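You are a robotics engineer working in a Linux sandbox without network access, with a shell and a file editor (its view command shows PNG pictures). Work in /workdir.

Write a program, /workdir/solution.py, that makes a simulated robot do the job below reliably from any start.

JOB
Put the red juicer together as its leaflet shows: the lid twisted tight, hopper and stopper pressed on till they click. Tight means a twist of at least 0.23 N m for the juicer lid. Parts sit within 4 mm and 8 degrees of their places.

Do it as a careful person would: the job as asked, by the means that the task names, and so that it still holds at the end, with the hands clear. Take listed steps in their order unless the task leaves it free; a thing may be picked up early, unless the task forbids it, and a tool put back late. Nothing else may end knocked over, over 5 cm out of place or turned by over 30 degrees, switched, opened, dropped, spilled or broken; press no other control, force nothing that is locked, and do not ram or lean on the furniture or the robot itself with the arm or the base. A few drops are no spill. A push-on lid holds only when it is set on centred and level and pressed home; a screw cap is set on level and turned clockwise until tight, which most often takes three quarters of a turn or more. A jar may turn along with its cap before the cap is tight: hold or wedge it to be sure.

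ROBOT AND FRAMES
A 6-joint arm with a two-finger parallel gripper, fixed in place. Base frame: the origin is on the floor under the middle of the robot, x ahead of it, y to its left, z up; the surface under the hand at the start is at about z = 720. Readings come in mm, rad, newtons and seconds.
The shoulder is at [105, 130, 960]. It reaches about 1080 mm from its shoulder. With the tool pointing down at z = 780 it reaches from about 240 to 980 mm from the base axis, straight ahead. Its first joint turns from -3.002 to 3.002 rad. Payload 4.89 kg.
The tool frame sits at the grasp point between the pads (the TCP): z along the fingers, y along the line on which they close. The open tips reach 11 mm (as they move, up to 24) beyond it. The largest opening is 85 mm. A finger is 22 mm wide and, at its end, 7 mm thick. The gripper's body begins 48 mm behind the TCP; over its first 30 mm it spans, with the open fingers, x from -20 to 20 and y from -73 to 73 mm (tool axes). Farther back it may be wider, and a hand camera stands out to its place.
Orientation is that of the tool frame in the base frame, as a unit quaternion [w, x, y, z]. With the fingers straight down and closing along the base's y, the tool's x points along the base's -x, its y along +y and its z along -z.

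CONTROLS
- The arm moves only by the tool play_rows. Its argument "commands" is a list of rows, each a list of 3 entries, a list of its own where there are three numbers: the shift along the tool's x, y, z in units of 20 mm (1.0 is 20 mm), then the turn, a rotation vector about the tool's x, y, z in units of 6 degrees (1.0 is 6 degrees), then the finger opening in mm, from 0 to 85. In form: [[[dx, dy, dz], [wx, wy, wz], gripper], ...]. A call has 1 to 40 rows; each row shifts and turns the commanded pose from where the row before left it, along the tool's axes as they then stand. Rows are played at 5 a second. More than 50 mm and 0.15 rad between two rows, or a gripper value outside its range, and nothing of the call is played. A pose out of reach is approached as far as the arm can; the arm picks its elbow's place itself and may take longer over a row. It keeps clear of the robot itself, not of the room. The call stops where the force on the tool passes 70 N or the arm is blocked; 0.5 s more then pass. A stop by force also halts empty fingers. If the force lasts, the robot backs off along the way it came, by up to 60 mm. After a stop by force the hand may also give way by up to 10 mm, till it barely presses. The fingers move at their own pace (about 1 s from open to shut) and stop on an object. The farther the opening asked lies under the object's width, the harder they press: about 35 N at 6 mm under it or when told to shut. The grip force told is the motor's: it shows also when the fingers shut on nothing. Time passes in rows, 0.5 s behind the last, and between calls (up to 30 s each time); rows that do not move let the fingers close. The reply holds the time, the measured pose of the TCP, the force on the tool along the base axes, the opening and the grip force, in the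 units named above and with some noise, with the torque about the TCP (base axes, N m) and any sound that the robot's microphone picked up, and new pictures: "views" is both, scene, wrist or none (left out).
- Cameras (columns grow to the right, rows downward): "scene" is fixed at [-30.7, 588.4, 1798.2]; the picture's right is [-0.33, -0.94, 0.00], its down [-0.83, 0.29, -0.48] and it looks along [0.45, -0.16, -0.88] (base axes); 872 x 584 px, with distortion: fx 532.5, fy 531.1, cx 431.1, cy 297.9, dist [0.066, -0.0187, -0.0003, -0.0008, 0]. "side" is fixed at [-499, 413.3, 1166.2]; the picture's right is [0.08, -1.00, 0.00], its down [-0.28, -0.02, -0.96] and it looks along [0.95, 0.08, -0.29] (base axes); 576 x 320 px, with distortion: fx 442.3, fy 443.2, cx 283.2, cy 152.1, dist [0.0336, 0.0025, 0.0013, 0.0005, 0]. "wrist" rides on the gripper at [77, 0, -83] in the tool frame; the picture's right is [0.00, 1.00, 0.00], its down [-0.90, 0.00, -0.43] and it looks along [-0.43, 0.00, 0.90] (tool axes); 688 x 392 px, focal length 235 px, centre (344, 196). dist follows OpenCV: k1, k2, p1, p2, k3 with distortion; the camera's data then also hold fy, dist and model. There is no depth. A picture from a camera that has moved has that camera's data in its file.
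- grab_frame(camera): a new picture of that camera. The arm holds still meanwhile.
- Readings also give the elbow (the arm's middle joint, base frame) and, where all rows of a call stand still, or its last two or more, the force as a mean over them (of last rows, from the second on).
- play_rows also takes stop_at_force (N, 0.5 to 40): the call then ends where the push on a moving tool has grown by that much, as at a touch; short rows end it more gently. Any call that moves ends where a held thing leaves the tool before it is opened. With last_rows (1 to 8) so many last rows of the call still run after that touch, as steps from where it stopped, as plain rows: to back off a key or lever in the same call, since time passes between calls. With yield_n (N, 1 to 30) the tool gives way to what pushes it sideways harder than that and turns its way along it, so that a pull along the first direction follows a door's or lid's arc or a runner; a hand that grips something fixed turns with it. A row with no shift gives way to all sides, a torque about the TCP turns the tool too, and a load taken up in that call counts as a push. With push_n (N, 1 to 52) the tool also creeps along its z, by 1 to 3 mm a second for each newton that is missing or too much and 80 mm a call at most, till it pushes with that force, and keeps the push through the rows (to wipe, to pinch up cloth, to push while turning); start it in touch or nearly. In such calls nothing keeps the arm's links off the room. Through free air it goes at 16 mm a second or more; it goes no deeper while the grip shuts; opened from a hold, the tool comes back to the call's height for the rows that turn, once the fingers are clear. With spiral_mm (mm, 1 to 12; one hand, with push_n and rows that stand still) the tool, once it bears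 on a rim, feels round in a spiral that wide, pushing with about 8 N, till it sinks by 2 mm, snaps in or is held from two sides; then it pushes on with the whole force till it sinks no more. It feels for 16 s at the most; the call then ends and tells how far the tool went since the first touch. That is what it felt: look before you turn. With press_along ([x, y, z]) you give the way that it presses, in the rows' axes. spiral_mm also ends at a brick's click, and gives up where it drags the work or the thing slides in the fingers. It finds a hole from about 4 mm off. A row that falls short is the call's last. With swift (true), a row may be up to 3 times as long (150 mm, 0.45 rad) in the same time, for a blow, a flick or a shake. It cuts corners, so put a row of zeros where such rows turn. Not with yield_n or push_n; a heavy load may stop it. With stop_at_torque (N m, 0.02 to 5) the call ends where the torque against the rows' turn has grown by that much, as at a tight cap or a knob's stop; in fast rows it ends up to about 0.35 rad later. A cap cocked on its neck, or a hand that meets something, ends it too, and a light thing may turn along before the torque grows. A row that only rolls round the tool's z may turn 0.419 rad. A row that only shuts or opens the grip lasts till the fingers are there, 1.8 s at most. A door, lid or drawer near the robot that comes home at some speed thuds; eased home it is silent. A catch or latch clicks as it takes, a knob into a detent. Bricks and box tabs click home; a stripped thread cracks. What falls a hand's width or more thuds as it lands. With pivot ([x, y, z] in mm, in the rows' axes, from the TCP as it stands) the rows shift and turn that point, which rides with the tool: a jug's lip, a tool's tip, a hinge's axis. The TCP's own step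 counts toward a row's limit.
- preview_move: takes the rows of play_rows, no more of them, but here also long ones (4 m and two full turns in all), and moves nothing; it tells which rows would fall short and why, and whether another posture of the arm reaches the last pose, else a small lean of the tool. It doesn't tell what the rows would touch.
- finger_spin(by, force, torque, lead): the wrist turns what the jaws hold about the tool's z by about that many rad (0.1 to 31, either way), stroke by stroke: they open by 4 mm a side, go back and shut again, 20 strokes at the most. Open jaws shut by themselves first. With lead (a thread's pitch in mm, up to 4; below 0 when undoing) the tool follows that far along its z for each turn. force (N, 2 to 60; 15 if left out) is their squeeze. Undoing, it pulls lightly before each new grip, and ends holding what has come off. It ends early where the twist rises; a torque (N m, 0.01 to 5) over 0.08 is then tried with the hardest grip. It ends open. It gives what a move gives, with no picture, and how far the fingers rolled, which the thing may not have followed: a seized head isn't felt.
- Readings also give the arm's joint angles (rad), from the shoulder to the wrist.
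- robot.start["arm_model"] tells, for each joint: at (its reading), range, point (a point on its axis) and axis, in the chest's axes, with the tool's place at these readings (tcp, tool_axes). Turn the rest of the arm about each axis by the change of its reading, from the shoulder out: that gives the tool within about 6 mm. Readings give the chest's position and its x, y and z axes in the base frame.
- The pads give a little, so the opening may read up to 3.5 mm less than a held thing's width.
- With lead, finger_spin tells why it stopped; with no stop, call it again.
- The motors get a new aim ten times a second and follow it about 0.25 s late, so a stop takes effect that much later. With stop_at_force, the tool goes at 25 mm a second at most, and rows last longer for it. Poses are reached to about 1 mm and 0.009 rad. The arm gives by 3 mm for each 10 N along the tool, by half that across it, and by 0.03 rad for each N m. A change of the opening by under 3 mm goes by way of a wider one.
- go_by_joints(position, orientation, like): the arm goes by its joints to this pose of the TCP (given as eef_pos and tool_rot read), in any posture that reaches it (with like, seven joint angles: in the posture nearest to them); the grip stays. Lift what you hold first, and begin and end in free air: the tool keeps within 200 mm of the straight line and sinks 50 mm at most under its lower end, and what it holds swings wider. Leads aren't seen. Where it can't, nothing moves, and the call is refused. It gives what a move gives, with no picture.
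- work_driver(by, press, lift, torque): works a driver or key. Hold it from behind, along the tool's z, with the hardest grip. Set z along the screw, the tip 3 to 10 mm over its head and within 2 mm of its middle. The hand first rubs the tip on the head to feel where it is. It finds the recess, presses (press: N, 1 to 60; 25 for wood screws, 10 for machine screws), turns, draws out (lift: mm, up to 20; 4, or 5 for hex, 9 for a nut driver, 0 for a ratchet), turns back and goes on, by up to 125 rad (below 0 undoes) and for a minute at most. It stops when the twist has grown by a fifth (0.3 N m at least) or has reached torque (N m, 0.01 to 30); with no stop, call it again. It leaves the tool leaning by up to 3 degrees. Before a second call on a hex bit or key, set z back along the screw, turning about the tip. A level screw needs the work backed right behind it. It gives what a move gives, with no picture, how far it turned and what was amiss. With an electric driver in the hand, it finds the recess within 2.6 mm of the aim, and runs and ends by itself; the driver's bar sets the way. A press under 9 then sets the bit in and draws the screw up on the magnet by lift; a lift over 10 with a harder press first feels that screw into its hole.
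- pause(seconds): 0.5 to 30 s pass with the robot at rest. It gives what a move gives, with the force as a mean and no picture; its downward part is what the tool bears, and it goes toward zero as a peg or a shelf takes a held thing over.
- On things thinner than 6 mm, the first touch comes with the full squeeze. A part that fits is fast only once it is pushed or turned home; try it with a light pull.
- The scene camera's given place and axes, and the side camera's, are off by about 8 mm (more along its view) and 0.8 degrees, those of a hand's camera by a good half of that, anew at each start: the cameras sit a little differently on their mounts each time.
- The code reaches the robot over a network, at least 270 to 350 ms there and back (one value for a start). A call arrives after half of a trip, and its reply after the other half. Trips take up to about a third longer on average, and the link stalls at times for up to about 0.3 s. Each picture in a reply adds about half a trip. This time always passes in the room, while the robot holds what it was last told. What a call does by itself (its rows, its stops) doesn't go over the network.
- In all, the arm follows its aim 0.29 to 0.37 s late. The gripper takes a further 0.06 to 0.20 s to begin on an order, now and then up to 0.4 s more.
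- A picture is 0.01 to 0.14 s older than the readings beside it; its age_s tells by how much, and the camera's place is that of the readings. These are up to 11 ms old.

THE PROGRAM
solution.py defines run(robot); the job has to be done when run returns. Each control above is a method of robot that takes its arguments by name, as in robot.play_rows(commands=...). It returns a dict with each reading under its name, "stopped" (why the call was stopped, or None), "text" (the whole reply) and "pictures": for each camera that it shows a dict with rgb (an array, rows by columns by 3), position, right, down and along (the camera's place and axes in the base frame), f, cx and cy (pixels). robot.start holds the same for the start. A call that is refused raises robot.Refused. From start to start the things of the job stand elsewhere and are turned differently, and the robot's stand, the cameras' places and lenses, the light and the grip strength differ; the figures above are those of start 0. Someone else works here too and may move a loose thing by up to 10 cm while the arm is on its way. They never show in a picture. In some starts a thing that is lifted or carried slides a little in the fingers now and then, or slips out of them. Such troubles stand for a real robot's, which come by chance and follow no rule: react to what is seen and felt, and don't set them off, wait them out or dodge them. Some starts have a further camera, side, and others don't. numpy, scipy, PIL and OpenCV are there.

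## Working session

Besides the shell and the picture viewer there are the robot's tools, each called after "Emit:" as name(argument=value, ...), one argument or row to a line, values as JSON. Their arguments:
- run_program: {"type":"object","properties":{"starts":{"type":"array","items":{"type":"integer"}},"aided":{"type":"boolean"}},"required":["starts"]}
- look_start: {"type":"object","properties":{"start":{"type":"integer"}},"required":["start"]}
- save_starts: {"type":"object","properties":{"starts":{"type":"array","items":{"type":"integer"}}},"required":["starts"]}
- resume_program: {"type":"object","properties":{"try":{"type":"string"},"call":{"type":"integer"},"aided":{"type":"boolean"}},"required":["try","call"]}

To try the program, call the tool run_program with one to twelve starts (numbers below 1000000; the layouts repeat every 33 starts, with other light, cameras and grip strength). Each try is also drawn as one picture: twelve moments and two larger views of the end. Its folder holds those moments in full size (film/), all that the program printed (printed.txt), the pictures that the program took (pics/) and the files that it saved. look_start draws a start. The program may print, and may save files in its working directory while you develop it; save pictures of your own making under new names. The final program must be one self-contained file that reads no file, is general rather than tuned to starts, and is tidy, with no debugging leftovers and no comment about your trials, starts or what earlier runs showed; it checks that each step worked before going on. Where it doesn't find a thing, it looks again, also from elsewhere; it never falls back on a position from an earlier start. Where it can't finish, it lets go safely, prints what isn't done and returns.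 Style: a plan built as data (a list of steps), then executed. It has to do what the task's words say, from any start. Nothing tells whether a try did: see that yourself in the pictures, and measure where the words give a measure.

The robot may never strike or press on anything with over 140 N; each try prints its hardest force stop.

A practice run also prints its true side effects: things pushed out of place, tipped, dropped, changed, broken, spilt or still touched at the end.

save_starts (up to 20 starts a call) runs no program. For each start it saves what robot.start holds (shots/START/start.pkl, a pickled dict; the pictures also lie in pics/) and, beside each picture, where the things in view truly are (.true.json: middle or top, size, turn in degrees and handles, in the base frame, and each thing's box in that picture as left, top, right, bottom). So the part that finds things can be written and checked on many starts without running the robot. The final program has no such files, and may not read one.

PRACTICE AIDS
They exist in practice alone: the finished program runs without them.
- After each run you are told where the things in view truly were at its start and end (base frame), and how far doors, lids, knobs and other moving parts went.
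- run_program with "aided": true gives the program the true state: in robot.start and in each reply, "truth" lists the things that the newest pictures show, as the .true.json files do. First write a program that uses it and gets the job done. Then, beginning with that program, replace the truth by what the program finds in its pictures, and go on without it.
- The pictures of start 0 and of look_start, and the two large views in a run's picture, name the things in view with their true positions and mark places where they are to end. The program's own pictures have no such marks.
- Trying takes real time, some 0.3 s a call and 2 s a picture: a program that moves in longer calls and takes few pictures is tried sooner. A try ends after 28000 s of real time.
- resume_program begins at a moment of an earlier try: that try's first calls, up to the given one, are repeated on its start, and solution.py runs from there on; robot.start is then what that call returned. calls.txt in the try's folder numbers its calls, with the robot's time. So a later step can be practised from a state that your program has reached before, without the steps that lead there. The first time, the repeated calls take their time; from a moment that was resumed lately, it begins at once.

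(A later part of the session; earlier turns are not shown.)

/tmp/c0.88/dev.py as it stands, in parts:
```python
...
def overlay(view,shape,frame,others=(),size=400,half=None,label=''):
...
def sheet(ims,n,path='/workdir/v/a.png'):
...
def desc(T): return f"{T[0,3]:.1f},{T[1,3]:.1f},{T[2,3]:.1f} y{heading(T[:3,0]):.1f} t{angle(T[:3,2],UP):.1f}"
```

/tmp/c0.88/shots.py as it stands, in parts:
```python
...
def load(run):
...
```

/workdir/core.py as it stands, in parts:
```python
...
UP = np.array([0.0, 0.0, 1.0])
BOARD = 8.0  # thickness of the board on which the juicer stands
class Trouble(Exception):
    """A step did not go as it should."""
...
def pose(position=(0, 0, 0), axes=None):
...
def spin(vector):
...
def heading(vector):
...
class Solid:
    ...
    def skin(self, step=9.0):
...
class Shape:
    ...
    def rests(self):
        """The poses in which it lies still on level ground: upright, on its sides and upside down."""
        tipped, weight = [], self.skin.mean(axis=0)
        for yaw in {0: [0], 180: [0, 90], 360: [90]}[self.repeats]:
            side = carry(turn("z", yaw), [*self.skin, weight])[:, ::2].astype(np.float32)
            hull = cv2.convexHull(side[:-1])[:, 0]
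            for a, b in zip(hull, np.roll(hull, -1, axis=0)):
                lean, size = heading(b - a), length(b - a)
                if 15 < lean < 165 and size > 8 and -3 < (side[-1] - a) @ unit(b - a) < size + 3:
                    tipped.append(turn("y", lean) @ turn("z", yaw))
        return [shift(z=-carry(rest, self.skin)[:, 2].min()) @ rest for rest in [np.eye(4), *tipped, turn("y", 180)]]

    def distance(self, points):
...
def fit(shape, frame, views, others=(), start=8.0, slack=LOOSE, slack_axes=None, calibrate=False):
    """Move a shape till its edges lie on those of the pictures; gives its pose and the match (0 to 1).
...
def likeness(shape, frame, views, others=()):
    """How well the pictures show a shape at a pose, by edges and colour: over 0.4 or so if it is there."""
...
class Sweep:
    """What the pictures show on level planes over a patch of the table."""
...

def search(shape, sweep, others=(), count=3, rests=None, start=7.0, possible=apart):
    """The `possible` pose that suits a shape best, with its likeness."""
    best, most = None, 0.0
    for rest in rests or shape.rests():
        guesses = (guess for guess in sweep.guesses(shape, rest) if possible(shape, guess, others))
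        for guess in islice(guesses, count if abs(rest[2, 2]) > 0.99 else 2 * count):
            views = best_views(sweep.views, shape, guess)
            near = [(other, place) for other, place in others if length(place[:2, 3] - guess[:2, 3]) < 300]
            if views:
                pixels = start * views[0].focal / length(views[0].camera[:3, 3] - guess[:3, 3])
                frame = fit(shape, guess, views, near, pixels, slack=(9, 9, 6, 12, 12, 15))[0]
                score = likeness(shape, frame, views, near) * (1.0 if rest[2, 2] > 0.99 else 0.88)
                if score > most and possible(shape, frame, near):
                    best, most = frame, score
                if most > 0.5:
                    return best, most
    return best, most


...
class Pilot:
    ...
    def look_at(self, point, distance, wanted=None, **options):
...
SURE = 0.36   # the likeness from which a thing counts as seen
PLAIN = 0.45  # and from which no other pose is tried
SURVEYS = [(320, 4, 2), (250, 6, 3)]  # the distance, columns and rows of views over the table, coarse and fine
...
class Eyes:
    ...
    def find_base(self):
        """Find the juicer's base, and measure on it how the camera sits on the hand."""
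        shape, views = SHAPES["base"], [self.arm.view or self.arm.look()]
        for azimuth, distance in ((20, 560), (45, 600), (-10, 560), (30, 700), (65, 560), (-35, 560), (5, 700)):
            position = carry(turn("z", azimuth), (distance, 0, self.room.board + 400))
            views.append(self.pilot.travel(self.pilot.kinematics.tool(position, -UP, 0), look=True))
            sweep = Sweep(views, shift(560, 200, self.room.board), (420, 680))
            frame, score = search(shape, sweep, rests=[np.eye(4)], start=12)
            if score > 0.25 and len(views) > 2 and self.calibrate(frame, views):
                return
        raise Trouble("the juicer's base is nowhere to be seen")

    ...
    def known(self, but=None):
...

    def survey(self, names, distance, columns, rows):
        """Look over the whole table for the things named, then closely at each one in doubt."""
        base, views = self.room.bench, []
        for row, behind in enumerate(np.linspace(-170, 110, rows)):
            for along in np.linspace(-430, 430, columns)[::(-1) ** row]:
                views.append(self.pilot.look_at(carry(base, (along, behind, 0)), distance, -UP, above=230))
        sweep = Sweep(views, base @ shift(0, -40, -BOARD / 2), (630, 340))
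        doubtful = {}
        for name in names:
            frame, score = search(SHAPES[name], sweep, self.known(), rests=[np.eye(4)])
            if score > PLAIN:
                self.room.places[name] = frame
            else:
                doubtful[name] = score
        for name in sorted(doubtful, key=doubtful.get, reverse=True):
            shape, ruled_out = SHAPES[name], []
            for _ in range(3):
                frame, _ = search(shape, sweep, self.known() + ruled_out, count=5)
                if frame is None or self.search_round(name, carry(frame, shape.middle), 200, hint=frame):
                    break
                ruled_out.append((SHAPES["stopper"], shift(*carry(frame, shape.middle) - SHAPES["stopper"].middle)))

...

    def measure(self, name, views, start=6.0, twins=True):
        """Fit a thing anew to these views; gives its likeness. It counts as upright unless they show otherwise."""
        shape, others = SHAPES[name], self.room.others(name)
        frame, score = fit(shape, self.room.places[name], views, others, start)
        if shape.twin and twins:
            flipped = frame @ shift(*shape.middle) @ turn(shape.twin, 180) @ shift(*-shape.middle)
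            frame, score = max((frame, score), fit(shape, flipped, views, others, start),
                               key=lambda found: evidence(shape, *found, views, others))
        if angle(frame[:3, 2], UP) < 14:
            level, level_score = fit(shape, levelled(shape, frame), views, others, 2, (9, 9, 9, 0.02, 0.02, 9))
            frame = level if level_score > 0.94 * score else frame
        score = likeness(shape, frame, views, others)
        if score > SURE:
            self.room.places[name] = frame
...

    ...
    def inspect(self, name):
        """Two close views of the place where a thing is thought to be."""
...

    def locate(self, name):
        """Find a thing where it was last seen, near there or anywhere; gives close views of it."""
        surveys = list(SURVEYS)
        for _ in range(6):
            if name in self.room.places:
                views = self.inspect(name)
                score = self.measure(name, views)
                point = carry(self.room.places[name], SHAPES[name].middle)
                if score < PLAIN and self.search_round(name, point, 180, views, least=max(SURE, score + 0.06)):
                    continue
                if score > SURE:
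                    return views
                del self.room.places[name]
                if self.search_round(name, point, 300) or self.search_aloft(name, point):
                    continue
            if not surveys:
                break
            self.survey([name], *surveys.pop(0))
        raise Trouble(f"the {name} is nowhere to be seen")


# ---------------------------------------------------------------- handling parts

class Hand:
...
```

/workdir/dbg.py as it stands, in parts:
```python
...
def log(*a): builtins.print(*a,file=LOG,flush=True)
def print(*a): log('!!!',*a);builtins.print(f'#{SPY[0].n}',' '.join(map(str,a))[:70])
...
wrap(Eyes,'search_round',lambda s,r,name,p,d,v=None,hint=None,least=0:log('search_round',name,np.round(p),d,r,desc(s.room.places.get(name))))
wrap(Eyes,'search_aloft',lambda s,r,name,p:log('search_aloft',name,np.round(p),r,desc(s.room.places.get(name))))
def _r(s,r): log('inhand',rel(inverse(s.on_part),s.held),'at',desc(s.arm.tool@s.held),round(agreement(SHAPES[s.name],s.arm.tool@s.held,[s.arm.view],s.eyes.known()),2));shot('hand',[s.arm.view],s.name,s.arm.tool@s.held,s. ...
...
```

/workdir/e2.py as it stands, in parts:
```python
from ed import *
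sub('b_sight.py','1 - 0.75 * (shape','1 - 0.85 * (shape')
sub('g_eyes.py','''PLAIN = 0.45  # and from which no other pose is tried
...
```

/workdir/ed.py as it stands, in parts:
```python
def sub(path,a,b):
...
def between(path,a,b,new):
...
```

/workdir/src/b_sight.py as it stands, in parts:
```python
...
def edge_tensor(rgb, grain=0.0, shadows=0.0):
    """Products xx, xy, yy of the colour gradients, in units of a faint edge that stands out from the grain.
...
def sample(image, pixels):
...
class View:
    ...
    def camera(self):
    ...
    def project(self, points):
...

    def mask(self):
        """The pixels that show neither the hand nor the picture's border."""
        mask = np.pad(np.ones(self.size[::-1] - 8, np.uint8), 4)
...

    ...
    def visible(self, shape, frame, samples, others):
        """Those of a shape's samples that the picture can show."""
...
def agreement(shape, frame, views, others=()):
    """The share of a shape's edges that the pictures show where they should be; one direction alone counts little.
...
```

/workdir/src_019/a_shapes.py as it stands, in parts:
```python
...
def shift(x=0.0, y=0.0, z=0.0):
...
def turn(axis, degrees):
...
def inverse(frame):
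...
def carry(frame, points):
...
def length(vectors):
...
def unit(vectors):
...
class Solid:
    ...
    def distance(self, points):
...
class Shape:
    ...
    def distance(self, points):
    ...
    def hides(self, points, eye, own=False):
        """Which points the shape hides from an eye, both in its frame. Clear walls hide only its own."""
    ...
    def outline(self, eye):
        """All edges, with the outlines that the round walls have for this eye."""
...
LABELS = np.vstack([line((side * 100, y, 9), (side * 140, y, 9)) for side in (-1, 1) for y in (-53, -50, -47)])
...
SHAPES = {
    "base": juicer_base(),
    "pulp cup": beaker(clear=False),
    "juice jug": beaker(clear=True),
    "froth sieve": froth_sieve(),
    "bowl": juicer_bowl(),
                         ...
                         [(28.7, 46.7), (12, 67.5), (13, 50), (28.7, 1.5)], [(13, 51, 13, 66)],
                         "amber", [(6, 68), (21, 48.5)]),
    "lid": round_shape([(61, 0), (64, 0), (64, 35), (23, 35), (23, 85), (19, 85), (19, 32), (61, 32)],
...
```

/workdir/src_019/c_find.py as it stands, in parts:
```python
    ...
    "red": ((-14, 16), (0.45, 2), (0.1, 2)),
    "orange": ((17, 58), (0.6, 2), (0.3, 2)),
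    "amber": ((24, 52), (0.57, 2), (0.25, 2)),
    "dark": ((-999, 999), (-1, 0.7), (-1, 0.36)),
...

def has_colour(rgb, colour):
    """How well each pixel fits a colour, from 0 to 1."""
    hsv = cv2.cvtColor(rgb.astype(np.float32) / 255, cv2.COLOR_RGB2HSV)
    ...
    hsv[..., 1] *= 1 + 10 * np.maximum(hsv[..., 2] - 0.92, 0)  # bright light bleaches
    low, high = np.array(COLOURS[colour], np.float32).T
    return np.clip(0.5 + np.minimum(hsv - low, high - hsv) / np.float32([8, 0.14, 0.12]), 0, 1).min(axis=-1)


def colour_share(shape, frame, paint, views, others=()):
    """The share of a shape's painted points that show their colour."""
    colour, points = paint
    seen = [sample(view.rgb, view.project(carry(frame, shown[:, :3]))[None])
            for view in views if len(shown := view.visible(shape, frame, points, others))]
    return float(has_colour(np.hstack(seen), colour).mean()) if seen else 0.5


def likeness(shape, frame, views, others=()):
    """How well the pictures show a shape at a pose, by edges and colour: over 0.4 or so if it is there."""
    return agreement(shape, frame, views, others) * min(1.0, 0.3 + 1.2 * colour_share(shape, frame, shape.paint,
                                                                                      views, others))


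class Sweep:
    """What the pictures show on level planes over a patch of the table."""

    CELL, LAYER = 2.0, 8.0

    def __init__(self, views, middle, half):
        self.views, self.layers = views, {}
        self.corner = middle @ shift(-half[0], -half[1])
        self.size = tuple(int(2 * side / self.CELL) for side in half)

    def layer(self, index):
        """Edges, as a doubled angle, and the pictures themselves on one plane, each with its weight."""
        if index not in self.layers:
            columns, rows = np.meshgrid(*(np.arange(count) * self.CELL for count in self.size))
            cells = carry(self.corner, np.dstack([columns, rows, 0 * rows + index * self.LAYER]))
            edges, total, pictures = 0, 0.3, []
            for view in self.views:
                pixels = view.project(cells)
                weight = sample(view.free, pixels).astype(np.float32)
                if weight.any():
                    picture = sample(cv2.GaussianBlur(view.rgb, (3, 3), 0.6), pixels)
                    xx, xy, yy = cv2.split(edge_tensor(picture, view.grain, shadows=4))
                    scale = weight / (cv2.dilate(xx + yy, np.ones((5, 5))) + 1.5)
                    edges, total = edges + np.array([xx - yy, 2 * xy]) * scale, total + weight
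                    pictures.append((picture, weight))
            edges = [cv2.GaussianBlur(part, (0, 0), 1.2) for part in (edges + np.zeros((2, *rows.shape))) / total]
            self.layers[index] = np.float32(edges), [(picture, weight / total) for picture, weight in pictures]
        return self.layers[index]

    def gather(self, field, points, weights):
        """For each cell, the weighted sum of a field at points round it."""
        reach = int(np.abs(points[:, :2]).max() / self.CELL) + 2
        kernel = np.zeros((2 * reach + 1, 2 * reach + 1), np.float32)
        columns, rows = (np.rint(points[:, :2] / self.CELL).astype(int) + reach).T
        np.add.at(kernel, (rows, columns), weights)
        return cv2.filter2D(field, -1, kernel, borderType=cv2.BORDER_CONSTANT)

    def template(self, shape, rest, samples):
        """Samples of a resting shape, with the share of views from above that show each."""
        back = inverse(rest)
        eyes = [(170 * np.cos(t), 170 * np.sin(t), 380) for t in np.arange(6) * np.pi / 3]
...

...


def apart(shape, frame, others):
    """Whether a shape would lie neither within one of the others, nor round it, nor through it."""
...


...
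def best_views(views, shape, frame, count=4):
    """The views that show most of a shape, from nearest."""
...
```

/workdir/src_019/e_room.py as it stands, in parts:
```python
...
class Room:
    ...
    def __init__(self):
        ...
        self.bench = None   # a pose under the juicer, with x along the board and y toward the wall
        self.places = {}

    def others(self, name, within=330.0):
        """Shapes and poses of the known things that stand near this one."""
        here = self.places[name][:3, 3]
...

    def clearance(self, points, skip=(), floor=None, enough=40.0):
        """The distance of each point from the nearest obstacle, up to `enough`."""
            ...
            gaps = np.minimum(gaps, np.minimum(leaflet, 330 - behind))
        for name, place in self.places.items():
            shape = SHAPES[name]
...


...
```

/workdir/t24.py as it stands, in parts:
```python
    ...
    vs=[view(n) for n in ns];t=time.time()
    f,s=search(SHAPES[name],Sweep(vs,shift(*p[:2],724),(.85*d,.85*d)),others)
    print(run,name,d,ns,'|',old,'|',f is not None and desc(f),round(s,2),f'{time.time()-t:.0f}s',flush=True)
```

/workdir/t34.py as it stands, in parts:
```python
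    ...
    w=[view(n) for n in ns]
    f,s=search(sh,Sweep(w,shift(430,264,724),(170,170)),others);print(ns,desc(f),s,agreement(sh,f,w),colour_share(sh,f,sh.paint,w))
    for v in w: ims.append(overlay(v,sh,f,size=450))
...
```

```bash
cd /workdir; cat > e3.py <<'E'
from ed import *
between('c_find.py','class Sweep:','def apart(','''class Sweep:
    """What the pictures show on level planes over a patch of the table, for shapes up to `rise` above it."""

    CELL, LAYER = 2.0, 8.0
    DEPTH, BORDER = 19, 60  # how many layers and cells a shape may reach

    def __init__(self, views, middle, half, rise=0.0):
        self.views, self.colours = views, {}
        self.corner = middle @ shift(-half[0], -half[1])
        self.size = (int(rise / self.LAYER) + 1, *(int(2 * side / self.CELL) for side in half[::-1]))
        pictures = [cv2.GaussianBlur(view.rgb, (3, 3), 0.6) for view in views]
        self.edges = self.volume(pictures, self.doubled, 2)

    @staticmethod
    def doubled(picture, view):
        """The direction of a picture's edges as a doubled angle, whatever their contrast."""
        xx, xy, yy = cv2.split(edge_tensor(picture, view.grain, shadows=4))
        return np.array([xx - yy, 2 * xy]) / (cv2.dilate(xx + yy, np.ones((5, 5))) + 1.5)

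    def volume(self, images, feature, count):
        """A feature of the views' images on all planes, as a mean over the views that show each cell."""
        lifts, height, width = self.size
        volume = np.zeros((count, lifts + self.DEPTH, height + 2 * self.BORDER, width + 2 * self.BORDER), np.float32)
        for index in range(volume.shape[1]):
            plane = self.corner @ shift(z=index * self.LAYER) @ np.diag([self.CELL, self.CELL, 0, 1])[:, [0, 1, 3]]
            sums, weights = np.zeros((count, height, width), np.float32), np.float32(0.3)
            for view, image in zip(self.views, images):
                shown = view.laid_flat(view.free, plane, (width, height))
                if shown.any():
                    sums += shown * feature(view.laid_flat(image, plane, (width, height)), view)
                    weights = weights + shown
            for part, inner in zip(sums / weights, volume[:, index, self.BORDER:-self.BORDER, self.BORDER:]):
                inner[:, :width] = cv2.GaussianBlur(part, (0, 0), 1.2)
        return volume

    def colour(self, name):
        if name not in self.colours:
            images = [has_colour(view.rgb, name) for view in self.views]
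            self.colours = {name: self.volume(images, lambda image, view: image, 1)[0]}
        return self.colours[name]

    def gather(self, volume, points, weights):
        """For each cell, the weighted sum of a volume at points round it."""
        steps = np.rint(points[:, ::-1] / (self.LAYER, self.CELL, self.CELL)).astype(int)
        steps = np.clip(steps + (0, self.BORDER, self.BORDER), 0, np.subtract(volume.shape, self.size))
        steps, index = np.unique(steps, axis=0, return_inverse=True)
        total = np.zeros(self.size, np.float32)
        for step, weight in zip(steps, np.bincount(index.ravel(), weights).astype(np.float32)):
            if abs(weight) > 0.1:
                total += weight * volume[tuple(map(slice, step, step + self.size))]
        return total

    def template(self, shape, rest, samples):
        """Samples of a resting shape, with the share of views from above that show each."""
        back = inverse(rest)
        eyes = [(170 * np.cos(t), 170 * np.sin(t), 380) for t in np.arange(6) * np.pi / 3]
        weights = np.mean([~shape.hides(samples[:, :3], carry(back, eye), True) for eye in eyes], axis=0)
        return carry(rest, samples[:, :3]), samples[:, 3:] @ rest[:3, :3].T, weights

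    def guesses(self, shape, rest):
        """The poses at which a shape that rests in this way fits, the best first."""
        rest = shift(*-carry(rest, shape.middle)[:2]) @ rest
        points, along, weights = self.template(shape, rest, shape.outline(carry(inverse(rest), (1, 1, 900))))
        weights = weights * (np.abs(along[:, 2]) < 0.6)
        painted, _, shown = self.template(shape, rest, shape.paint[1])
        upright = abs(rest[2, 2]) > 0.99
        yaws = np.arange(0, (shape.repeats or 1) if upright else 360, 12 if upright else 18)
        maps = np.zeros((len(yaws), *self.size), np.float32)
        for yaw, scores in zip(yaws, maps):
            doubled = 2 * (np.arctan2(along[:, 1], along[:, 0]) + np.radians(yaw + 90))
            edges = sum(self.gather(volume, carry(turn("z", yaw), points), weights * part)
                        for volume, part in zip(self.edges, (np.cos(doubled), np.sin(doubled))))
            colour = self.gather(self.colour(shape.paint[0]), carry(turn("z", yaw), painted), shown)
            scores[:] = edges / weights.sum() * (0.15 + (colour + 0.01) / (shown.sum() + 0.02))
        tops = maximum_filter(maps, (len(yaws) if upright else 5, 3, 15, 15), mode=["wrap"] + 3 * ["nearest"])
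        peaks = (maps == tops) & (maps > 0)
        for index, lift, row, column in np.argwhere(peaks)[np.argsort(-maps[peaks])][:300]:
            place = shift(column * self.CELL, row * self.CELL, lift * self.LAYER)
            yield self.corner @ place @ turn("z", yaws[index]) @ rest


''')
sub('b_sight.py','''    def mask(self):
''','''    def laid_flat(self, image, plane, size):
        """An image of this view as it falls on a plane, which is given as a map from (column, row, 1)."""
        into = (inverse(self.camera) @ plane)[:3]
        lens = np.array([[self.focal, 0, self.centre[0]], [0, self.focal, self.centre[1]], [0, 0, 1]])
        flat = cv2.warpPerspective(image, lens @ into, size, flags=cv2.INTER_LINEAR | cv2.WARP_INVERSE_MAP,
                                   borderMode=cv2.BORDER_REPLICATE)
        flat[into[2, 1] * np.arange(size[1])[:, None] + into[2, 2] < -into[2, 0] * np.arange(size[0])] = 0
        return flat

    def mask(self):
''')
sub('c_find.py','"orange": ((17, 58), (0.6, 2)','"orange": ((17, 58), (0.56, 2)')
sub('c_find.py','"amber": ((24, 52), (0.57, 2)','"amber": ((22, 52), (0.5, 2)')
sub('a_shapes.py','"amber", [(6, 68), (21, 48.5)])','"amber", [(6, 68), (13.1, 58), (21, 48.5), (28.6, 24)])')
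sub('e_room.py','''        self.places = {}

''','''        self.places = {}
        self.lost = None    # a part that is being looked for

''')
between('e_room.py','    def clearance(self','        for name, place in self.places.items():','''    def backdrop(self, points):
        """The distance of each point from the leaflet and the wall."""
        along, behind, up = np.moveaxis(carry(inverse(self.bench), points), -1, 0)
        return np.minimum(np.max([0.89 * (170 + 0.5 * up - behind), along + 90, up - 275], axis=0), 330 - behind)

    def round(self, point, but=None):
        """The things that stand round a point, and the height of the highest above the board."""
        things = [(SHAPES[name], place) for name, place in self.places.items()
                  if name != but and length(place[:2, 3] - point[:2]) < SHAPES[name].radius + 90]
        return things, max([0, *(carry(place, shape.skin)[:, 2].max() - self.board for shape, place in things)])

    def clearance(self, points, skip=(), floor=None, enough=40.0):
        """The distance of each point from the nearest obstacle, up to `enough`."""
        gaps = np.minimum(points[..., 2] - (self.board if floor is None else floor), enough)
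        if self.bench is not None:
            gaps = np.minimum(gaps, self.backdrop(points))
        if self.lost and self.lost not in self.places:  # it may have lodged on top of the juicer
            reach, top = SHAPES[self.lost].reach, self.board + self.round(self.bench[:3, 3])[1]
            beside = length(points[..., :2] - self.bench[:2, 3]) - 64 - reach
            gaps = np.minimum(gaps, np.maximum(beside, points[..., 2] - top - 1.5 * reach))
''')
E
PYTHONPATH=. python3 e3.py; grep -n "things_round\|search_aloft\|search_round" src/*.py
```

```text
src/g_eyes.py:78:                if frame is None or self.search_round(name, carry(frame, shape.middle), 200, hint=frame):
src/g_eyes.py:82:    def things_round(self, name, point):
src/g_eyes.py:90:        above = max(130, self.things_round(name, point)[1] + SHAPES[name].height + 50)
src/g_eyes.py:94:    def search_round(self, name, point, distance, views=None, hint=None, least=SURE):
src/g_eyes.py:108:    def search_aloft(self, name, point):
src/g_eyes.py:111:        others, top = self.things_round(name, point)
src/g_eyes.py:162:                if score < PLAIN and self.search_round(name, point, 180, views, least=max(SURE, score + 0.06)):
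src/g_eyes.py:167:                if self.search_round(name, point, 300) or self.search_aloft(name, point):
src/h_job.py:387:            if not self.eyes.search_round(name, below, 320):
src/h_job.py:388:                self.eyes.search_aloft(name, below)
```

```bash
cd /workdir; cat > e4.py <<'E'
from ed import *
sub('e_room.py','''            gaps = np.minimum(gaps, np.maximum(beside, points[..., 2] - top - 1.5 * reach))
''','''            gaps = np.minimum(gaps, np.maximum(beside, points[..., 2] - top - 1.5 * reach).clip(3))
''')
between('g_eyes.py','    def survey(self','    def measure(','''    def possible(self, shape, frame, others):
        return apart(shape, frame, others) and self.room.backdrop(carry(frame, shape.skin[::4])).min() > -20

    def survey(self, names, distance, columns, rows):
        """Look over the whole table for the things named, then closely at each one in doubt."""
        base, views = self.room.bench, []
        for row, behind in enumerate(np.linspace(-170, 110, rows)):
            for along in np.linspace(-430, 430, columns)[::(-1) ** row]:
                views.append(self.pilot.look_at(carry(base, (along, behind, 0)), distance, -UP, above=230))
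        sweep = Sweep(views, base @ shift(0, -40, -BOARD / 2), (630, 340))
        doubtful = {}
        for name in names:
            frame, score = search(SHAPES[name], sweep, self.possible, self.known(), rests=[np.eye(4)])
            if score > PLAIN:
                self.room.places[name] = frame
            else:
                doubtful[name] = score
        for name in sorted(doubtful, key=doubtful.get, reverse=True):
            shape, ruled_out = SHAPES[name], []
            for _ in range(3):
                frame, _ = search(shape, sweep, self.possible, self.known() + ruled_out, count=5)
                if frame is None or self.search_round(name, carry(frame, shape.middle), 200, hint=frame):
                    break
                ruled_out.append((SHAPES["stopper"], shift(*carry(frame, shape.middle) - SHAPES["stopper"].middle)))

    def two_views(self, name, point, distance, unlike=()):
        """Views of a point, with the hand too high to meet a thing that may lie anywhere round it."""
        above = max(130, self.room.round(point, but=name)[1] + SHAPES[name].height + 50)
        first = self.pilot.look_at(point, distance, unlike=unlike, above=above)
        return [first, self.pilot.look_at(point, distance, unlike=[*unlike, first], above=above)]

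    def search_round(self, name, point, distance, views=None, hint=None, least=SURE):
        """Search the table round a point, in the given views or in new ones; gives whether the thing was found."""
        shape, others = SHAPES[name], self.known(but=name)
        views = views or self.two_views(name, point, distance)
        sweep = Sweep(views, shift(*point[:2], self.room.board - BOARD / 2), (0.85 * distance, 0.85 * distance))
        frame, score = search(shape, sweep, self.possible, others)
        if hint is not None:
            hint = fit(shape, hint, views, others, 6)[0]
            if (hinted := likeness(shape, hint, views, others)) > score and self.possible(shape, hint, others):
                frame, score = hint, hinted
        if score > least:
            self.room.places[name] = frame
        return score > least

    def search_aloft(self, name, point, views=()):
        """Search on and in the things that stand round a point; gives whether the thing was found."""
        shape, floor = SHAPES[name], self.room.board
        others, top = self.room.round(point, but=name)
        if not others:
            return False
        views = [*views, *self.two_views(name, np.append(point[:2], floor + 0.8 * top), 230, views)]
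        leaning = [turn("y", lean) @ turn("z", roll) for lean in (0, 20, 40, 60, 85, 110, 135, 160, 180)
                   for roll in range(0, shape.repeats if shape.repeats and lean % 180 else 1, 60)]
        sweep = Sweep(views, shift(*point[:2], floor), (80 + shape.radius, 80 + shape.radius), rise=top + 4)
        frame, score = search(shape, sweep, lodged, others, 2, [shape.grounded(rest) for rest in leaning])
        if score > SURE:
            self.room.places[name] = frame
        return score > SURE

    def search_near(self, name, point):
        """Search for a thing that has gone from a point, or has fallen there."""
        self.room.lost = name
        views = self.two_views(name, point, 310)
        return self.search_round(name, point, 310, views) or self.search_aloft(name, point, views)

''')
sub('g_eyes.py','search(shape, sweep, rests=[np.eye(4)], start=12)','search(shape, sweep, apart, rests=[np.eye(4)], start=12)')
between('g_eyes.py','    def locate(self','','''    def locate(self, name):
        """Find a thing where it was last seen, near there or anywhere; gives close views of it."""
        surveys, self.room.lost = list(SURVEYS), name
        for _ in range(6):
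            if name in self.room.places:
                views = self.inspect(name)
                score = self.measure(name, views)
                point = carry(self.room.places[name], SHAPES[name].middle)
                if score < PLAIN and self.search_round(name, point, 180, views, least=max(SURE, score + 0.06)):
                    continue
                if score > SURE:
                    self.room.lost = None
                    return views
                del self.room.places[name]
                if self.search_near(name, point):
                    continue
            if not surveys:
                break
            self.survey([name], *surveys.pop(0))
            if name not in self.room.places and surveys:
                self.search_aloft(name, self.room.bench[:3, 3])
        raise Trouble(f"the {name} is nowhere to be seen")
''')
sub('h_job.py','''            if not self.eyes.search_round(name, below, 320):
                self.eyes.search_aloft(name, below)
''','''            self.eyes.search_near(name, below)
''')
sub('c_find.py','def search(shape, sweep, others=(), count=3, rests=None, start=7.0, possible=apart):','def search(shape, sweep, possible, others=(), count=3, rests=None, start=7.0):')
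sub('a_shapes.py','''        return [shift(z=-carry(rest, self.skin)[:, 2].min()) @ rest for rest in [np.eye(4), *tipped, turn("y", 180)]]
''','''        return [self.grounded(rest) for rest in [np.eye(4), *tipped, turn("y", 180)]]

    def grounded(self, turned):
        return shift(z=-carry(turned, self.skin)[:, 2].min()) @ turned
''')
sub('dbg.py','lambda s,r,name,p:log(\'search_aloft\'','lambda s,r,name,p,v=():log(\'search_aloft\'')
sub('t24.py',"(.85*d,.85*d)),others)","(.85*d,.85*d)),apart,others)")
sub('t24.py',"    prev=[x","    if not S: continue\n    prev=[x")
E
PYTHONPATH=. python3 e4.py; python3 build.py dbg.py; awk 'length>120' core.py; (timeout 570 python3 t24.py 0 > /tmp/new0.txt & timeout 570 python3 t24.py 1 > /tmp/new1.txt; wait); for k in 0 1; do paste -d' ' <(cut -d'|' -f1,3 /tmp/old$k.txt) <(cut -d'|' -f3 /tmp/new$k.txt); done | cut -c1-170
```

```text
012_start10 juice jug 320 [60, 61] | 684.9,334.4,824.4 y179.4 t168.5 0.63 8s  686.5,341.7,736.0 y0.2 t3.9 0.5 4s
012_start2 pusher 200 [18, 19] | 669.2,575.0,735.3 y36.0 t85.0 0.48 2s  669.2,575.0,735.3 y36.0 t85.0 0.48 2s
012_start25 pusher 200 [24, 25] | 261.8,486.9,727.5 y-162.0 t85.8 0.45 1s  261.8,486.9,727.5 y-162.0 t85.8 0.45 1s
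014_start11 pusher 200 [16, 17] | 743.4,523.9,737.5 y54.9 t86.1 0.51 1s  743.4,523.9,737.5 y54.8 t86.1 0.51 1s
014_start25 pusher 200 [16, 17] | 261.6,486.6,738.2 y-162.0 t85.8 0.45 1s  261.6,486.6,738.2 y-162.0 t85.8 0.45 1s
014_start5 pusher 200 [18, 19] | 451.6,366.1,737.7 y-144.5 t86.0 0.51 1s  451.6,366.1,737.7 y-144.5 t86.0 0.51 0s
015_start59 pulp cup 320 [27, 28] | 525.5,311.1,776.8 y143.0 t90.0 0.62 4s  525.5,311.1,776.8 y143.0 t90.0 0.62 2s
016_start67 stopper 200 [237, 238] | 612.8,259.4,737.9 y-46.7 t90.5 0.41 1s  612.8,259.4,737.9 y-46.7 t90.5 0.41 1s
016_start67 stopper 200 [276, 277] | 612.8,259.2,737.3 y-46.8 t91.1 0.43 1s  612.8,259.2,737.3 y-46.8 t91.1 0.43 1s
016_start67 stopper 300 [280, 281] | 600.7,269.4,722.6 y-0.0 t4.5 0.36 2s  604.5,265.5,715.6 y1.1 t15.9 0.34 1s
016_start67 stopper 300 [284, 285] | 613.7,259.7,736.7 y-36.1 t90.7 0.41 2s  613.7,259.7,736.7 y-36.1 t90.7 0.41 1s
016_start68 pusher 200 [16, 17] | 671.3,575.3,736.2 y36.0 t81.3 0.37 1s  671.3,575.3,736.2 y36.0 t81.3 0.37 1s
016_start71 hopper 320 [194, 195] | 843.1,380.9,750.5 y90.0 t60.5 0.55 4s  843.1,380.9,750.5 y90.0 t60.5 0.55 1s
016_start98 pusher 200 [18, 19] | 747.7,644.1,739.6 y32.6 t87.3 0.51 1s  747.7,644.1,739.6 y32.6 t87.3 0.51 0s
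017_start79 auger 320 [138, 139] | 367.5,275.9,771.3 y-17.9 t128.2 0.59 3s  367.5,275.9,771.3 y-17.9 t128.2 0.65 1s
017_start80 pusher 320 [214, 215] | 361.9,435.8,745.0 y-17.9 t85.2 0.58 3s  361.9,435.8,745.0 y-17.9 t85.2 0.58 1s
018_start85 pulp cup 320 [25, 26] | 523.2,412.7,756.9 y86.1 t85.2 0.52 4s  522.8,413.1,757.0 y94.7 t85.0 0.49 3s
018_start89 pusher 200 [16, 17] | 689.9,640.2,739.4 y62.0 t88.3 0.5 1s  689.9,640.2,739.5 y27.1 t88.4 0.51 1s
018_start96 stopper 180 [202, 203] | 423.5,466.9,737.6 y57.2 t90.0 0.44 2s  423.5,466.9,737.6 y57.2 t90.0 0.44 1s
019_start101 pusher 200 [16, 17] | 670.8,574.4,735.9 y36.1 t83.1 0.41 2s  670.8,574.4,735.9 y36.1 t83.1 0.41 1s
012_start11 pusher 200 [16, 17] | 743.0,523.6,742.8 y53.9 t85.0 0.5 2s  743.0,523.6,742.8 y53.9 t85.0 0.5 1s
012_start23 pusher 200 [16, 17] | 691.0,640.4,735.9 y54.5 t85.6 0.45 2s  691.0,640.4,735.9 y54.5 t85.6 0.45 1s
012_start5 pusher 200 [22, 23] | 451.8,366.0,733.6 y-144.3 t85.9 0.47 1s  451.8,366.0,733.6 y-144.3 t85.9 0.47 1s
014_start23 pusher 200 [16, 17] | 690.9,639.9,737.0 y36.6 t84.4 0.44 2s  690.9,639.9,737.0 y36.6 t84.4 0.44 1s
014_start32 pusher 200 [18, 19] | 748.3,644.5,738.2 y55.1 t86.1 0.48 3s  748.3,644.5,738.2 y55.1 t86.1 0.48 1s
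015_start53 pusher 200 [16, 17] | 358.6,507.4,738.5 y-124.8 t86.4 0.52 1s  358.6,507.4,738.5 y-124.8 t86.4 0.52 0s
015_start65 pusher 200 [16, 17] | 748.5,644.7,737.4 y35.6 t85.6 0.51 1s  748.5,644.7,737.4 y35.6 t85.6 0.51 1s
016_start67 stopper 200 [261, 262] | 612.9,259.8,737.7 y143.1 t89.9 0.42 1s  612.8,259.7,737.8 y133.7 t89.9 0.43 1s
016_start67 stopper 180 [278, 279] | 613.6,259.7,737.9 y-36.9 t90.9 0.47 1s  613.6,259.7,737.9 y-36.9 t90.9 0.47 1s
016_start67 stopper 180 [282, 283] | 613.6,259.7,737.5 y-37.0 t90.2 0.48 1s  613.6,259.7,737.5 y-37.0 t90.2 0.48 1s
016_start67 stopper 200 [304, 305] | 612.7,259.5,737.8 y-46.4 t90.6 0.44 1s  612.7,259.5,737.8 y-46.4 t90.6 0.44 1s
016_start71 pusher 200 [16, 17] | 452.7,365.0,737.5 y-144.8 t86.7 0.43 1s  452.7,365.0,737.5 y-144.8 t86.7 0.43 1s
016_start86 pusher 200 [16, 17] | 358.8,507.9,737.9 y-124.5 t86.6 0.49 1s  358.8,507.9,737.9 y-124.5 t86.6 0.49 1s
017_start77 pusher 200 [16, 17] | 743.1,523.9,739.5 y58.2 t87.8 0.53 1s  743.1,523.9,739.5 y58.2 t87.8 0.53 1s
017_start79 auger 180 [154, 155] | 602.7,162.4,760.7 y42.3 t106.0 0.57 1s  607.8,165.2,764.5 y16.8 t119.8 0.2 1s
017_start83 juice jug 320 [40, 41] | 740.7,310.9,753.9 y-132.6 t89.3 0.57 5s  740.7,310.9,753.9 y-132.6 t89.3 0.57 2s
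018_start85 pulp cup 300 [35, 36] | 419.4,630.8,814.6 y-42.3 t171.3 0.51 8s  419.4,630.8,814.6 y-42.3 t171.3 0.51 3s
018_start91 pusher 200 [16, 17] | 261.8,487.8,738.0 y-162.1 t86.9 0.47 1s  261.8,487.8,738.0 y-162.1 t86.9 0.47 1s
  451.9,366.3,737.4 y-144.3 t85.7 0.49 1s
```

```bash
cd /workdir; grep -n -A3 -B6 '#15[45] ' runs/017_start79/log.txt | cut -c1-160; cat > t37.py <<'E'
import shots,sys,time
from dev import *
S,ALL,view,mount,places=shots.load('017_start79')
sh=SHAPES['auger'];vs=[view(154),view(155)]
import re
x=[x for x in S if x[1]<=155][-1];others=[(SHAPES[k],q) for k,q in x[4] if k!='auger']
l=[l for l in open('runs/017_start79/log.txt') if l.startswith('search_round auger') and ' 180 ' in l][0]
p=np.array(re.search(r'\[(.*)\]',l)[1].split(),float);print(p)
sw=Sweep(vs,shift(*p[:2],724),(153,153));ims=[]
for rest in sh.rests()[1:3]:
    for g in islice(sw.guesses(sh,rest),4):
        f,s=fit(sh,g,vs,others,7*235/180,slack=(9,9,6,12,12,15));print(desc(g),carry(g,sh.middle).round(),heading(g[:3,2]).round(),'->',desc(f),round(s,2),round(likeness(sh,f,vs,others),2))
        if len(ims)<2 or len(ims)==2 and rest[2,2]>-.2: ims+=[overlay(v,sh,g,size=300) for v in vs]
sheet(ims,4)
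E
python3 t37.py
```

```text
258-  #150 play2 stop6 [578.2,157.6,770.0]F[0.7,0.4,-2.3] w56.4
259-  #151 play2P stop5 [578.2,158.1,767.0]F[0.0,0.1,0.1] w56.4 stopped in row 2: FORCE
260-inhand [2.1,0.6,-1.6]r[1.0,-3.7,-0.0] at 606.6,174.4,757.9 y120 t90.1 0.58
261-lowered [-1.3,-0.6,0.2]r[-0.1,0.1,0.3]
262-  #152 play3  [578.2,158.0,767.0]F[0.7,-0.4,-0.5] w67.6
263-  #153 play1 stop12 [564.4,151.4,809.1]F[-0.2,-0.3,0.4] w67.6
264:  #154 play4P  [578.0,158.6,831.9]F[0.1,-0.2,-0.2] w85.5
265:  #155 play15P  [576.5,158.8,832.4]F[-0.2,0.6,-0.1] w85.5
266-measure auger 606.6,174.4,757.9 y120 t90.1 0.12
267-search_round auger [577. 157. 758.] 180 True 602.7,162.4,760.7 y42 t106.0
268-  #156 play2P  [572.7,149.3,825.8]F[-0.2,0.0,0.1] w85.5
[577. 157. 758.]
674.2,84.2,774.7 y-144.0 t127.5 [696. 100. 754.] 36.0 -> 674.7,87.0,774.0 y-144.0 t126.3 0.06 0.06
545.8,301.8,774.7 y54.0 t127.5 [530. 280. 754.] -126.0 -> 549.1,298.5,774.4 y53.9 t129.3 0.09 0.09
635.8,179.8,774.7 y36.0 t127.5 [614. 164. 754.] -144.0 -> 636.2,176.9,773.9 y36.3 t123.9 0.15 0.15
613.6,164.3,774.7 y18.0 t127.5 [588. 156. 754.] -162.0 -> 608.5,166.0,765.6 y17.4 t122.2 0.19 0.19
645.5,190.0,752.3 y-144.0 t90.0 [618. 170. 752.] -144.0 -> 640.0,192.8,748.6 y-143.3 t87.7 0.11 0.11
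620.3,168.5,752.3 y-162.0 t90.0 [588. 158. 752.] -162.0 -> 619.9,171.1,756.2 y-161.4 t86.2 0.17 0.17
537.7,139.5,752.3 y18.0 t90.0 [570. 150. 752.] 18.0 -> 537.7,140.9,750.2 y16.2 t86.2 0.16 0.16
681.5,188.0,752.3 y-144.0 t90.0 [654. 168. 752.] -144.0 -> 681.6,178.7,746.3 y-148.0 t85.1 0.05 0.04
```

View /workdir/v/a.png

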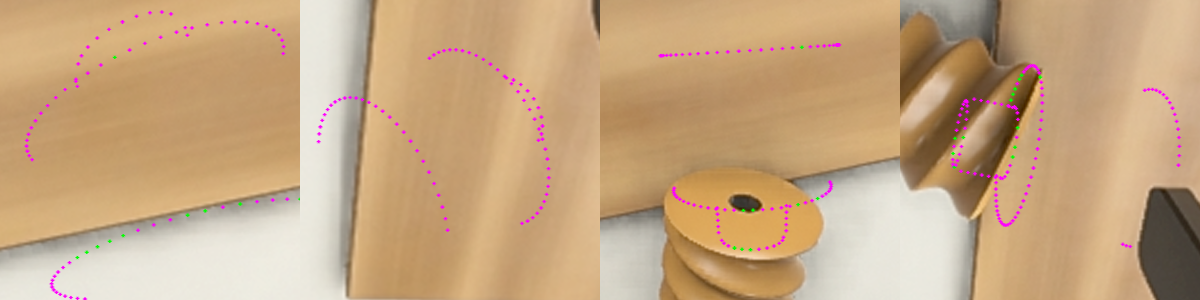

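```bash
cd /workdir; cat > e5.py <<'E'
from ed import *
sub('c_find.py','"orange": ((17, 58), (0.56, 2)','"orange": ((17, 58), (0.6, 2)')
sub('c_find.py','"amber": ((22, 52), (0.5, 2)','"amber": ((22, 52), (0.57, 2)')
sub('c_find.py','''def has_colour(rgb, colour):
    """How well each pixel fits a colour, from 0 to 1."""''','''def has_colour(rgb, colour, pale=0.0):
    """How well each pixel fits a colour, from 0 to 1; it may be less saturated by `pale`."""''')
sub('c_find.py','''np.float32).T
    return np.clip(0.5 + np.minimum(hsv - low,''','''np.float32).T
    low[1] -= pale
    return np.clip(0.5 + np.minimum(hsv - low,''')
sub('c_find.py','has_colour(np.hstack(seen), colour).mean()','has_colour(np.hstack(seen), colour, pale=0.07).mean()')
sub('g_eyes.py','frame, score = search(shape, sweep, self.possible, others)\n','frame, score = search(shape, sweep, self.possible, others, count=5)\n')
sub('t24.py','apart,others)','apart,others,5)')
E
PYTHONPATH=. python3 e5.py; python3 build.py dbg.py; sed -i 's/(170,170)),others)/(170,170)),apart,others,5)/' t34.py;  (python3 t34.py; python3 t37.py) & grep -H 'search_aloft.*True' runs/01[2-9]*/log.txt | cut -c1-150; wait
```

```text
runs/015_start50/log.txt:search_aloft pulp cup [518. 504. 728.] True 587.2,399.0,743.2 y155 t10.3
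runs/015_start60/log.txt:search_aloft auger [538. 579. 728.] True 533.0,575.4,879.3 y0 t0.7
runs/015_start60/log.txt:search_aloft auger [536. 579. 728.] True 537.0,580.5,894.4 y-1 t14.9
runs/017_start80/log.txt:search_aloft froth sieve [652. 391. 728.] True 654.5,395.2,820.6 y136 t8.0
runs/018_start85/log.txt:search_aloft pulp cup [553. 445. 761.] True 535.4,434.3,800.0 y135 t92.8
runs/018_start92/log.txt:search_aloft froth sieve [582. 390. 728.] True 580.9,390.8,814.6 y136 t0.7
runs/018_start94/log.txt:search_aloft hub seal [602. 508. 728.] True 591.7,507.0,884.1 y-160 t57.3
[[0.0, 0.0, 0.0, 0.0], [0.0, 0.0, 50.7, 127.5], [0.0, 0.0, 28.3, 90.0], [0.0, 0.0, 68.0, 180.0]]
(164, 165) 403.4,285.3,749.9 y-37.5 t89.8 0.3720770812577958 0.5822037319029992 0.3551931381225586
(188, 189) 403.4,285.2,749.1 y-37.5 t89.7 0.4055317871035428 0.610074783182501 0.3794741630554199
[577. 157. 758.]
613.6,164.3,774.7 y18.0 t127.5 [588. 156. 754.] -162.0 -> 608.5,166.0,765.6 y17.4 t122.2 0.19 0.19
635.8,177.8,774.7 y36.0 t127.5 [614. 162. 754.] -144.0 -> 636.4,176.4,773.4 y36.4 t123.4 0.15 0.15
539.8,307.8,774.7 y36.0 t127.5 [518. 292. 754.] -144.0 -> 538.9,307.6,769.0 y36.1 t126.5 0.13 0.13
534.4,145.7,774.7 y-162.0 t127.5 [560. 154. 754.] 18.0 -> 534.4,151.7,777.6 y-161.5 t122.6 0.11 0.11
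620.3,168.5,752.3 y-162.0 t90.0 [588. 158. 752.] -162.0 -> 619.9,171.1,756.2 y-161.4 t86.2 0.17 0.17
537.7,139.5,752.3 y18.0 t90.0 [570. 150. 752.] 18.0 -> 537.7,140.9,750.2 y16.2 t86.2 0.16 0.16
645.5,190.0,752.3 y-144.0 t90.0 [618. 170. 752.] -144.0 -> 640.0,192.8,748.6 y-143.3 t87.7 0.11 0.11
496.0,258.5,752.3 y54.0 t90.0 [516. 286. 752.] 54.0 -> 497.9,262.1,744.6 y53.7 t84.0 0.13 0.13
```

```bash
cd /workdir; cat > e6.py <<'E'
from ed import *
between('c_find.py','def search(','','''def search(shape, sweep, possible, others=(), count=3, rests=None, start=7.0):
    """The `possible` pose that suits a shape best, with its likeness."""
    found = [(None, 0.0)]

    def guesses():
        for rest in rests or shape.rests():
            yield from islice((guess for guess in sweep.guesses(shape, rest) if possible(shape, guess, others)),
                              count if abs(rest[2, 2]) > 0.99 else 2 * count)
        dice = np.random.default_rng(0)
        for frame, score in 2 * count * found[:3]:  # near misses are shaken up
            if score > 0.12:
                jolt = pose(shape.middle + dice.normal(0, 0.18 * shape.reach, 3), spin(dice.normal(0, 0.22, 3)))
                yield frame @ jolt @ shift(*-shape.middle)

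    for guess in guesses():
        views = best_views(sweep.views, shape, guess)
        near = [(other, place) for other, place in others if length(place[:2, 3] - guess[:2, 3]) < 300]
        if views:
            pixels = start * views[0].focal / length(views[0].camera[:3, 3] - guess[:3, 3])
            frame = fit(shape, guess, views, near, pixels, slack=(9, 9, 6, 12, 12, 15))[0]
            if possible(shape, frame, near):
                found.append((frame, likeness(shape, frame, views, near) * (1.0 if frame[2, 2] > 0.95 else 0.88)))
                found.sort(key=lambda entry: -entry[1])
        if found[0][1] > 0.5:
            break
    return found[0]
''')
E
PYTHONPATH=. python3 e6.py; python3 build.py dbg.py; cat > t38.py <<'E'
import shots,sys,time
from dev import *
S,ALL,view,mount,places=shots.load('020_start109')
sh=SHAPES['auger'];w=[view(164),view(165)]
f,s=search(sh,Sweep(w,shift(430,264,724),(170,170)),apart,[],5);print(desc(f),s)
for v in w:
    pts=v.visible(sh,f,sh.paint[1],())
    rgb=sample(v.rgb,v.project(carry(f,pts[:,:3]))[None]);hsv=cv2.cvtColor(rgb.astype(np.float32)/255,cv2.COLOR_RGB2HSV)[0]
    print(np.c_[pts[:,2],hsv].round(2).tolist())
S,ALL,view,mount,places=shots.load('017_start79')
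w=[view(154),view(155)];t=time.time()
f,s=search(sh,Sweep(w,shift(577,157,724),(153,153)),apart,[],5);print(desc(f),s,time.time()-t)
E
python3 t38.py
```

```text
403.4,285.3,749.8 y49.9 t89.6 0.39782107133473305
[[68.0, 30.91, 0.32, 0.8], [68.0, 30.94, 0.32, 0.8], [68.0, 31.43, 0.32, 0.78], [68.0, 30.97, 0.31, 0.77], [68.0, 31.48, 0.31, 0.77], [68.0, 31.94, 0.32, 0.75], [58.0, 31.25, 0.26, 0.72], [58.0, 30.86, 0.19, 0.71], [58.0, 31.07, 0.3, 0.73], [58.0, 32.62, 0.53, 0.76], [58.0, 33.87, 0.61, 0.79], [58.0, 33.33, 0.43, 0.83], [58.0, 33.85, 0.17, 0.91], [58.0, 33.21, 0.57, 0.76], [58.0, 33.28, 0.66, 0.71], [58.0, 33.0, 0.62, 0.63], [58.0, 30.79, 0.61, 0.49], [58.0, 31.76, 0.32, 0.42], [58.0, 38.57, 0.1, 0.56], [58.0, 36.0, 0.11, 0.55], [48.5, 31.67, 0.18, 0.77], [48.5, 32.9, 0.16, 0.76], [48.5, 33.1, 0.15, 0.76], [48.5, 30.0, 0.17, 0.78], [48.5, 30.0, 0.24, 0.74], [48.5, 32.35, 0.56, 0.72], [48.5, 33.08, 0.57, 0.73], [48.5, 34.29, 0.64, 0.77], [48.5, 32.48, 0.58, 0.74], [48.5, 30.0, 0.31, 0.73], [48.5, 29.09, 0.18, 0.73], [48.5, 33.91, 0.13, 0.71], [48.5, 34.29, 0.11, 0.72], [48.5, 31.2, 0.13, 0.74], [24.0, 60.0, 0.02, 0.57], [24.0, 60.0, 0.03, 0.57], [24.0, 31.2, 0.17, 0.59], [24.0, 33.51, 0.61, 0.71], [24.0, 32.83, 0.49, 0.85], [24.0, 34.29, 0.64, 0.78], [24.0, 34.22, 0.67, 0.75], [24.0, 33.75, 0.66, 0.66], [24.0, 31.14, 0.63, 0.49], [24.0, 32.31, 0.13, 0.39], [24.0, 60.0, 0.04, 0.41], [24.0, 75.0, 0.03, 0.45], [24.0, 75.0, 0.04, 0.44]]
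[[58.0, 32.31, 0.56, 0.27], [58.0, 37.32, 0.49, 0.66], [58.0, 35.48, 0.51, 0.89], [58.0, 34.0, 0.53, 0.89], [58.0, 34.02, 0.62, 0.81], [58.0, 34.05, 0.62, 0.71], [58.0, 30.38, 0.57, 0.55], [58.0, 27.69, 0.44, 0.35], [58.0, 24.0, 0.25, 0.32], [58.0, 18.46, 0.21, 0.25], [24.0, 37.5, 0.07, 0.84], [24.0, 32.5, 0.34, 0.84], [24.0, 32.94, 0.45, 0.89], [24.0, 34.53, 0.61, 0.89], [24.0, 34.35, 0.64, 0.84], [24.0, 34.08, 0.65, 0.76], [24.0, 32.5, 0.66, 0.57], [24.0, 30.0, 0.64, 0.29], [24.0, 29.09, 0.56, 0.23], [24.0, 26.47, 0.47, 0.28], [24.0, 30.0, 0.22, 0.38], [24.0, 37.5, 0.09, 0.36]]
602.7,162.4,760.5 y-5.1 t105.9 0.5784847575329353 0.880873441696167
```

```bash
cd /workdir; cat > e7.py <<'E'
from ed import *
between('c_find.py','def colour_share(','def likeness(','''def colour_share(shape, frame, paint, views, others=()):
    """The share of a shape's painted points that show their colour; those seen at a slant count less."""
    (colour, points), found, expected = paint, 0.05, 0.1
    for view in views:
        shown = view.visible(shape, frame, points, others)[:, :3]
        if len(shown):
            toward = unit(carry(inverse(frame), view.camera[:3, 3]) - shown)
            weights = 0.05 + np.clip(shape.distance(shown + 6 * toward) / 6, 0, 1) ** 2
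            found += has_colour(sample(view.rgb, view.project(carry(frame, shown))[None]), colour, 0.05)[0] @ weights
            expected += weights.sum()
    return found / expected


''')
sub('a_shapes.py','(21, 48.5), (28.6, 24)])','(21, 48.5), (28.6, 24), (18, 0)])')
E
PYTHONPATH=. python3 e7.py; python3 build.py dbg.py; python3 t38.py | grep -v '^\[\['; cat > t39.py <<'E'
import shots,sys,glob
from dev import *
res={}
for path in sorted(glob.glob('runs/01[5-9]_*/shots.pkl')+glob.glob('runs/020_*/shots.pkl')):
    run=path.split('/')[1];S,ALL,view,mount,places=shots.load(run)
    M=[x for x in S if x[0]=='m']
    for a,b in zip(M,M[1:]):
        if a[2]!=b[2] or not np.allclose(a[3],b[3]): continue
        _,_,name,F,others=a;vs=[view(a[1]),view(b[1])];sh=SHAPES[name];o=[(SHAPES[k],p) for k,p in others]
        if agreement(sh,F,vs,o)<.4: continue
        res.setdefault(name,[]).append((colour_share(sh,F,sh.paint,vs,o),run,a[1]))
        if name in('pulp cup','juice jug'):
            s2=SHAPES['juice jug' if name=='pulp cup' else 'pulp cup']
            res.setdefault(name+' as other',[]).append((-colour_share(s2,F,s2.paint,vs,o),run,a[1]))
    b=places['base'];vs=[view(n) for n in sorted(ALL)[3:8]]
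    res.setdefault('flip',[]).append((abs(colour_share(SHAPES['base'],b,('print',LABELS),vs)-colour_share(SHAPES['base'],b@turn('z',180),('print',LABELS),vs)),run,0))
for k,r in res.items():
    r.sort();print(k,len(r),np.percentile([x[0] for x in r],[0,3,10,50]).round(2),r[0][1:])
E
timeout 550 python3 t39.py
```

```text
403.4,285.2,749.8 y47.7 t89.7 0.5044941821599205
602.7,162.4,760.6 y26.5 t105.9 0.5745507871296298 1.3901665210723877
pulp cup 175 [0.36 0.79 0.87 0.95] ('016_start71', 18)
pulp cup as other 175 [-0.26 -0.11 -0.08 -0.02] ('015_start51', 16)
juice jug 148 [0.43 0.72 0.79 0.95] ('019_start107', 31)
juice jug as other 148 [-0.45 -0.33 -0.23 -0.09] ('017_start80', 32)
froth sieve 174 [0.37 0.58 0.75 0.99] ('019_start108', 208)
bowl 142 [0.34 0.66 0.86 0.95] ('020_start111', 87)
hub seal 154 [0.68 0.85 0.91 0.96] ('018_start94', 110)
wiper frame 138 [0.07 0.38 0.48 0.87] ('020_start119', 127)
strainer 138 [0.79 0.87 0.9  0.94] ('018_start85', 126)
auger 146 [0.58 0.67 0.71 0.81] ('017_start79', 172)
lid 203 [0.98 1.   1.   1.  ] ('017_start82', 137)
hopper 134 [0.75 0.78 0.8  0.87] ('020_start119', 206)
pusher 144 [0.71 0.94 0.95 0.98] ('020_start110', 18)
stopper 141 [0.7  0.91 0.98 1.  ] ('016_start86', 243)
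flip 71 [0.4  0.42 0.47 0.56] ('016_start70', 0)
```

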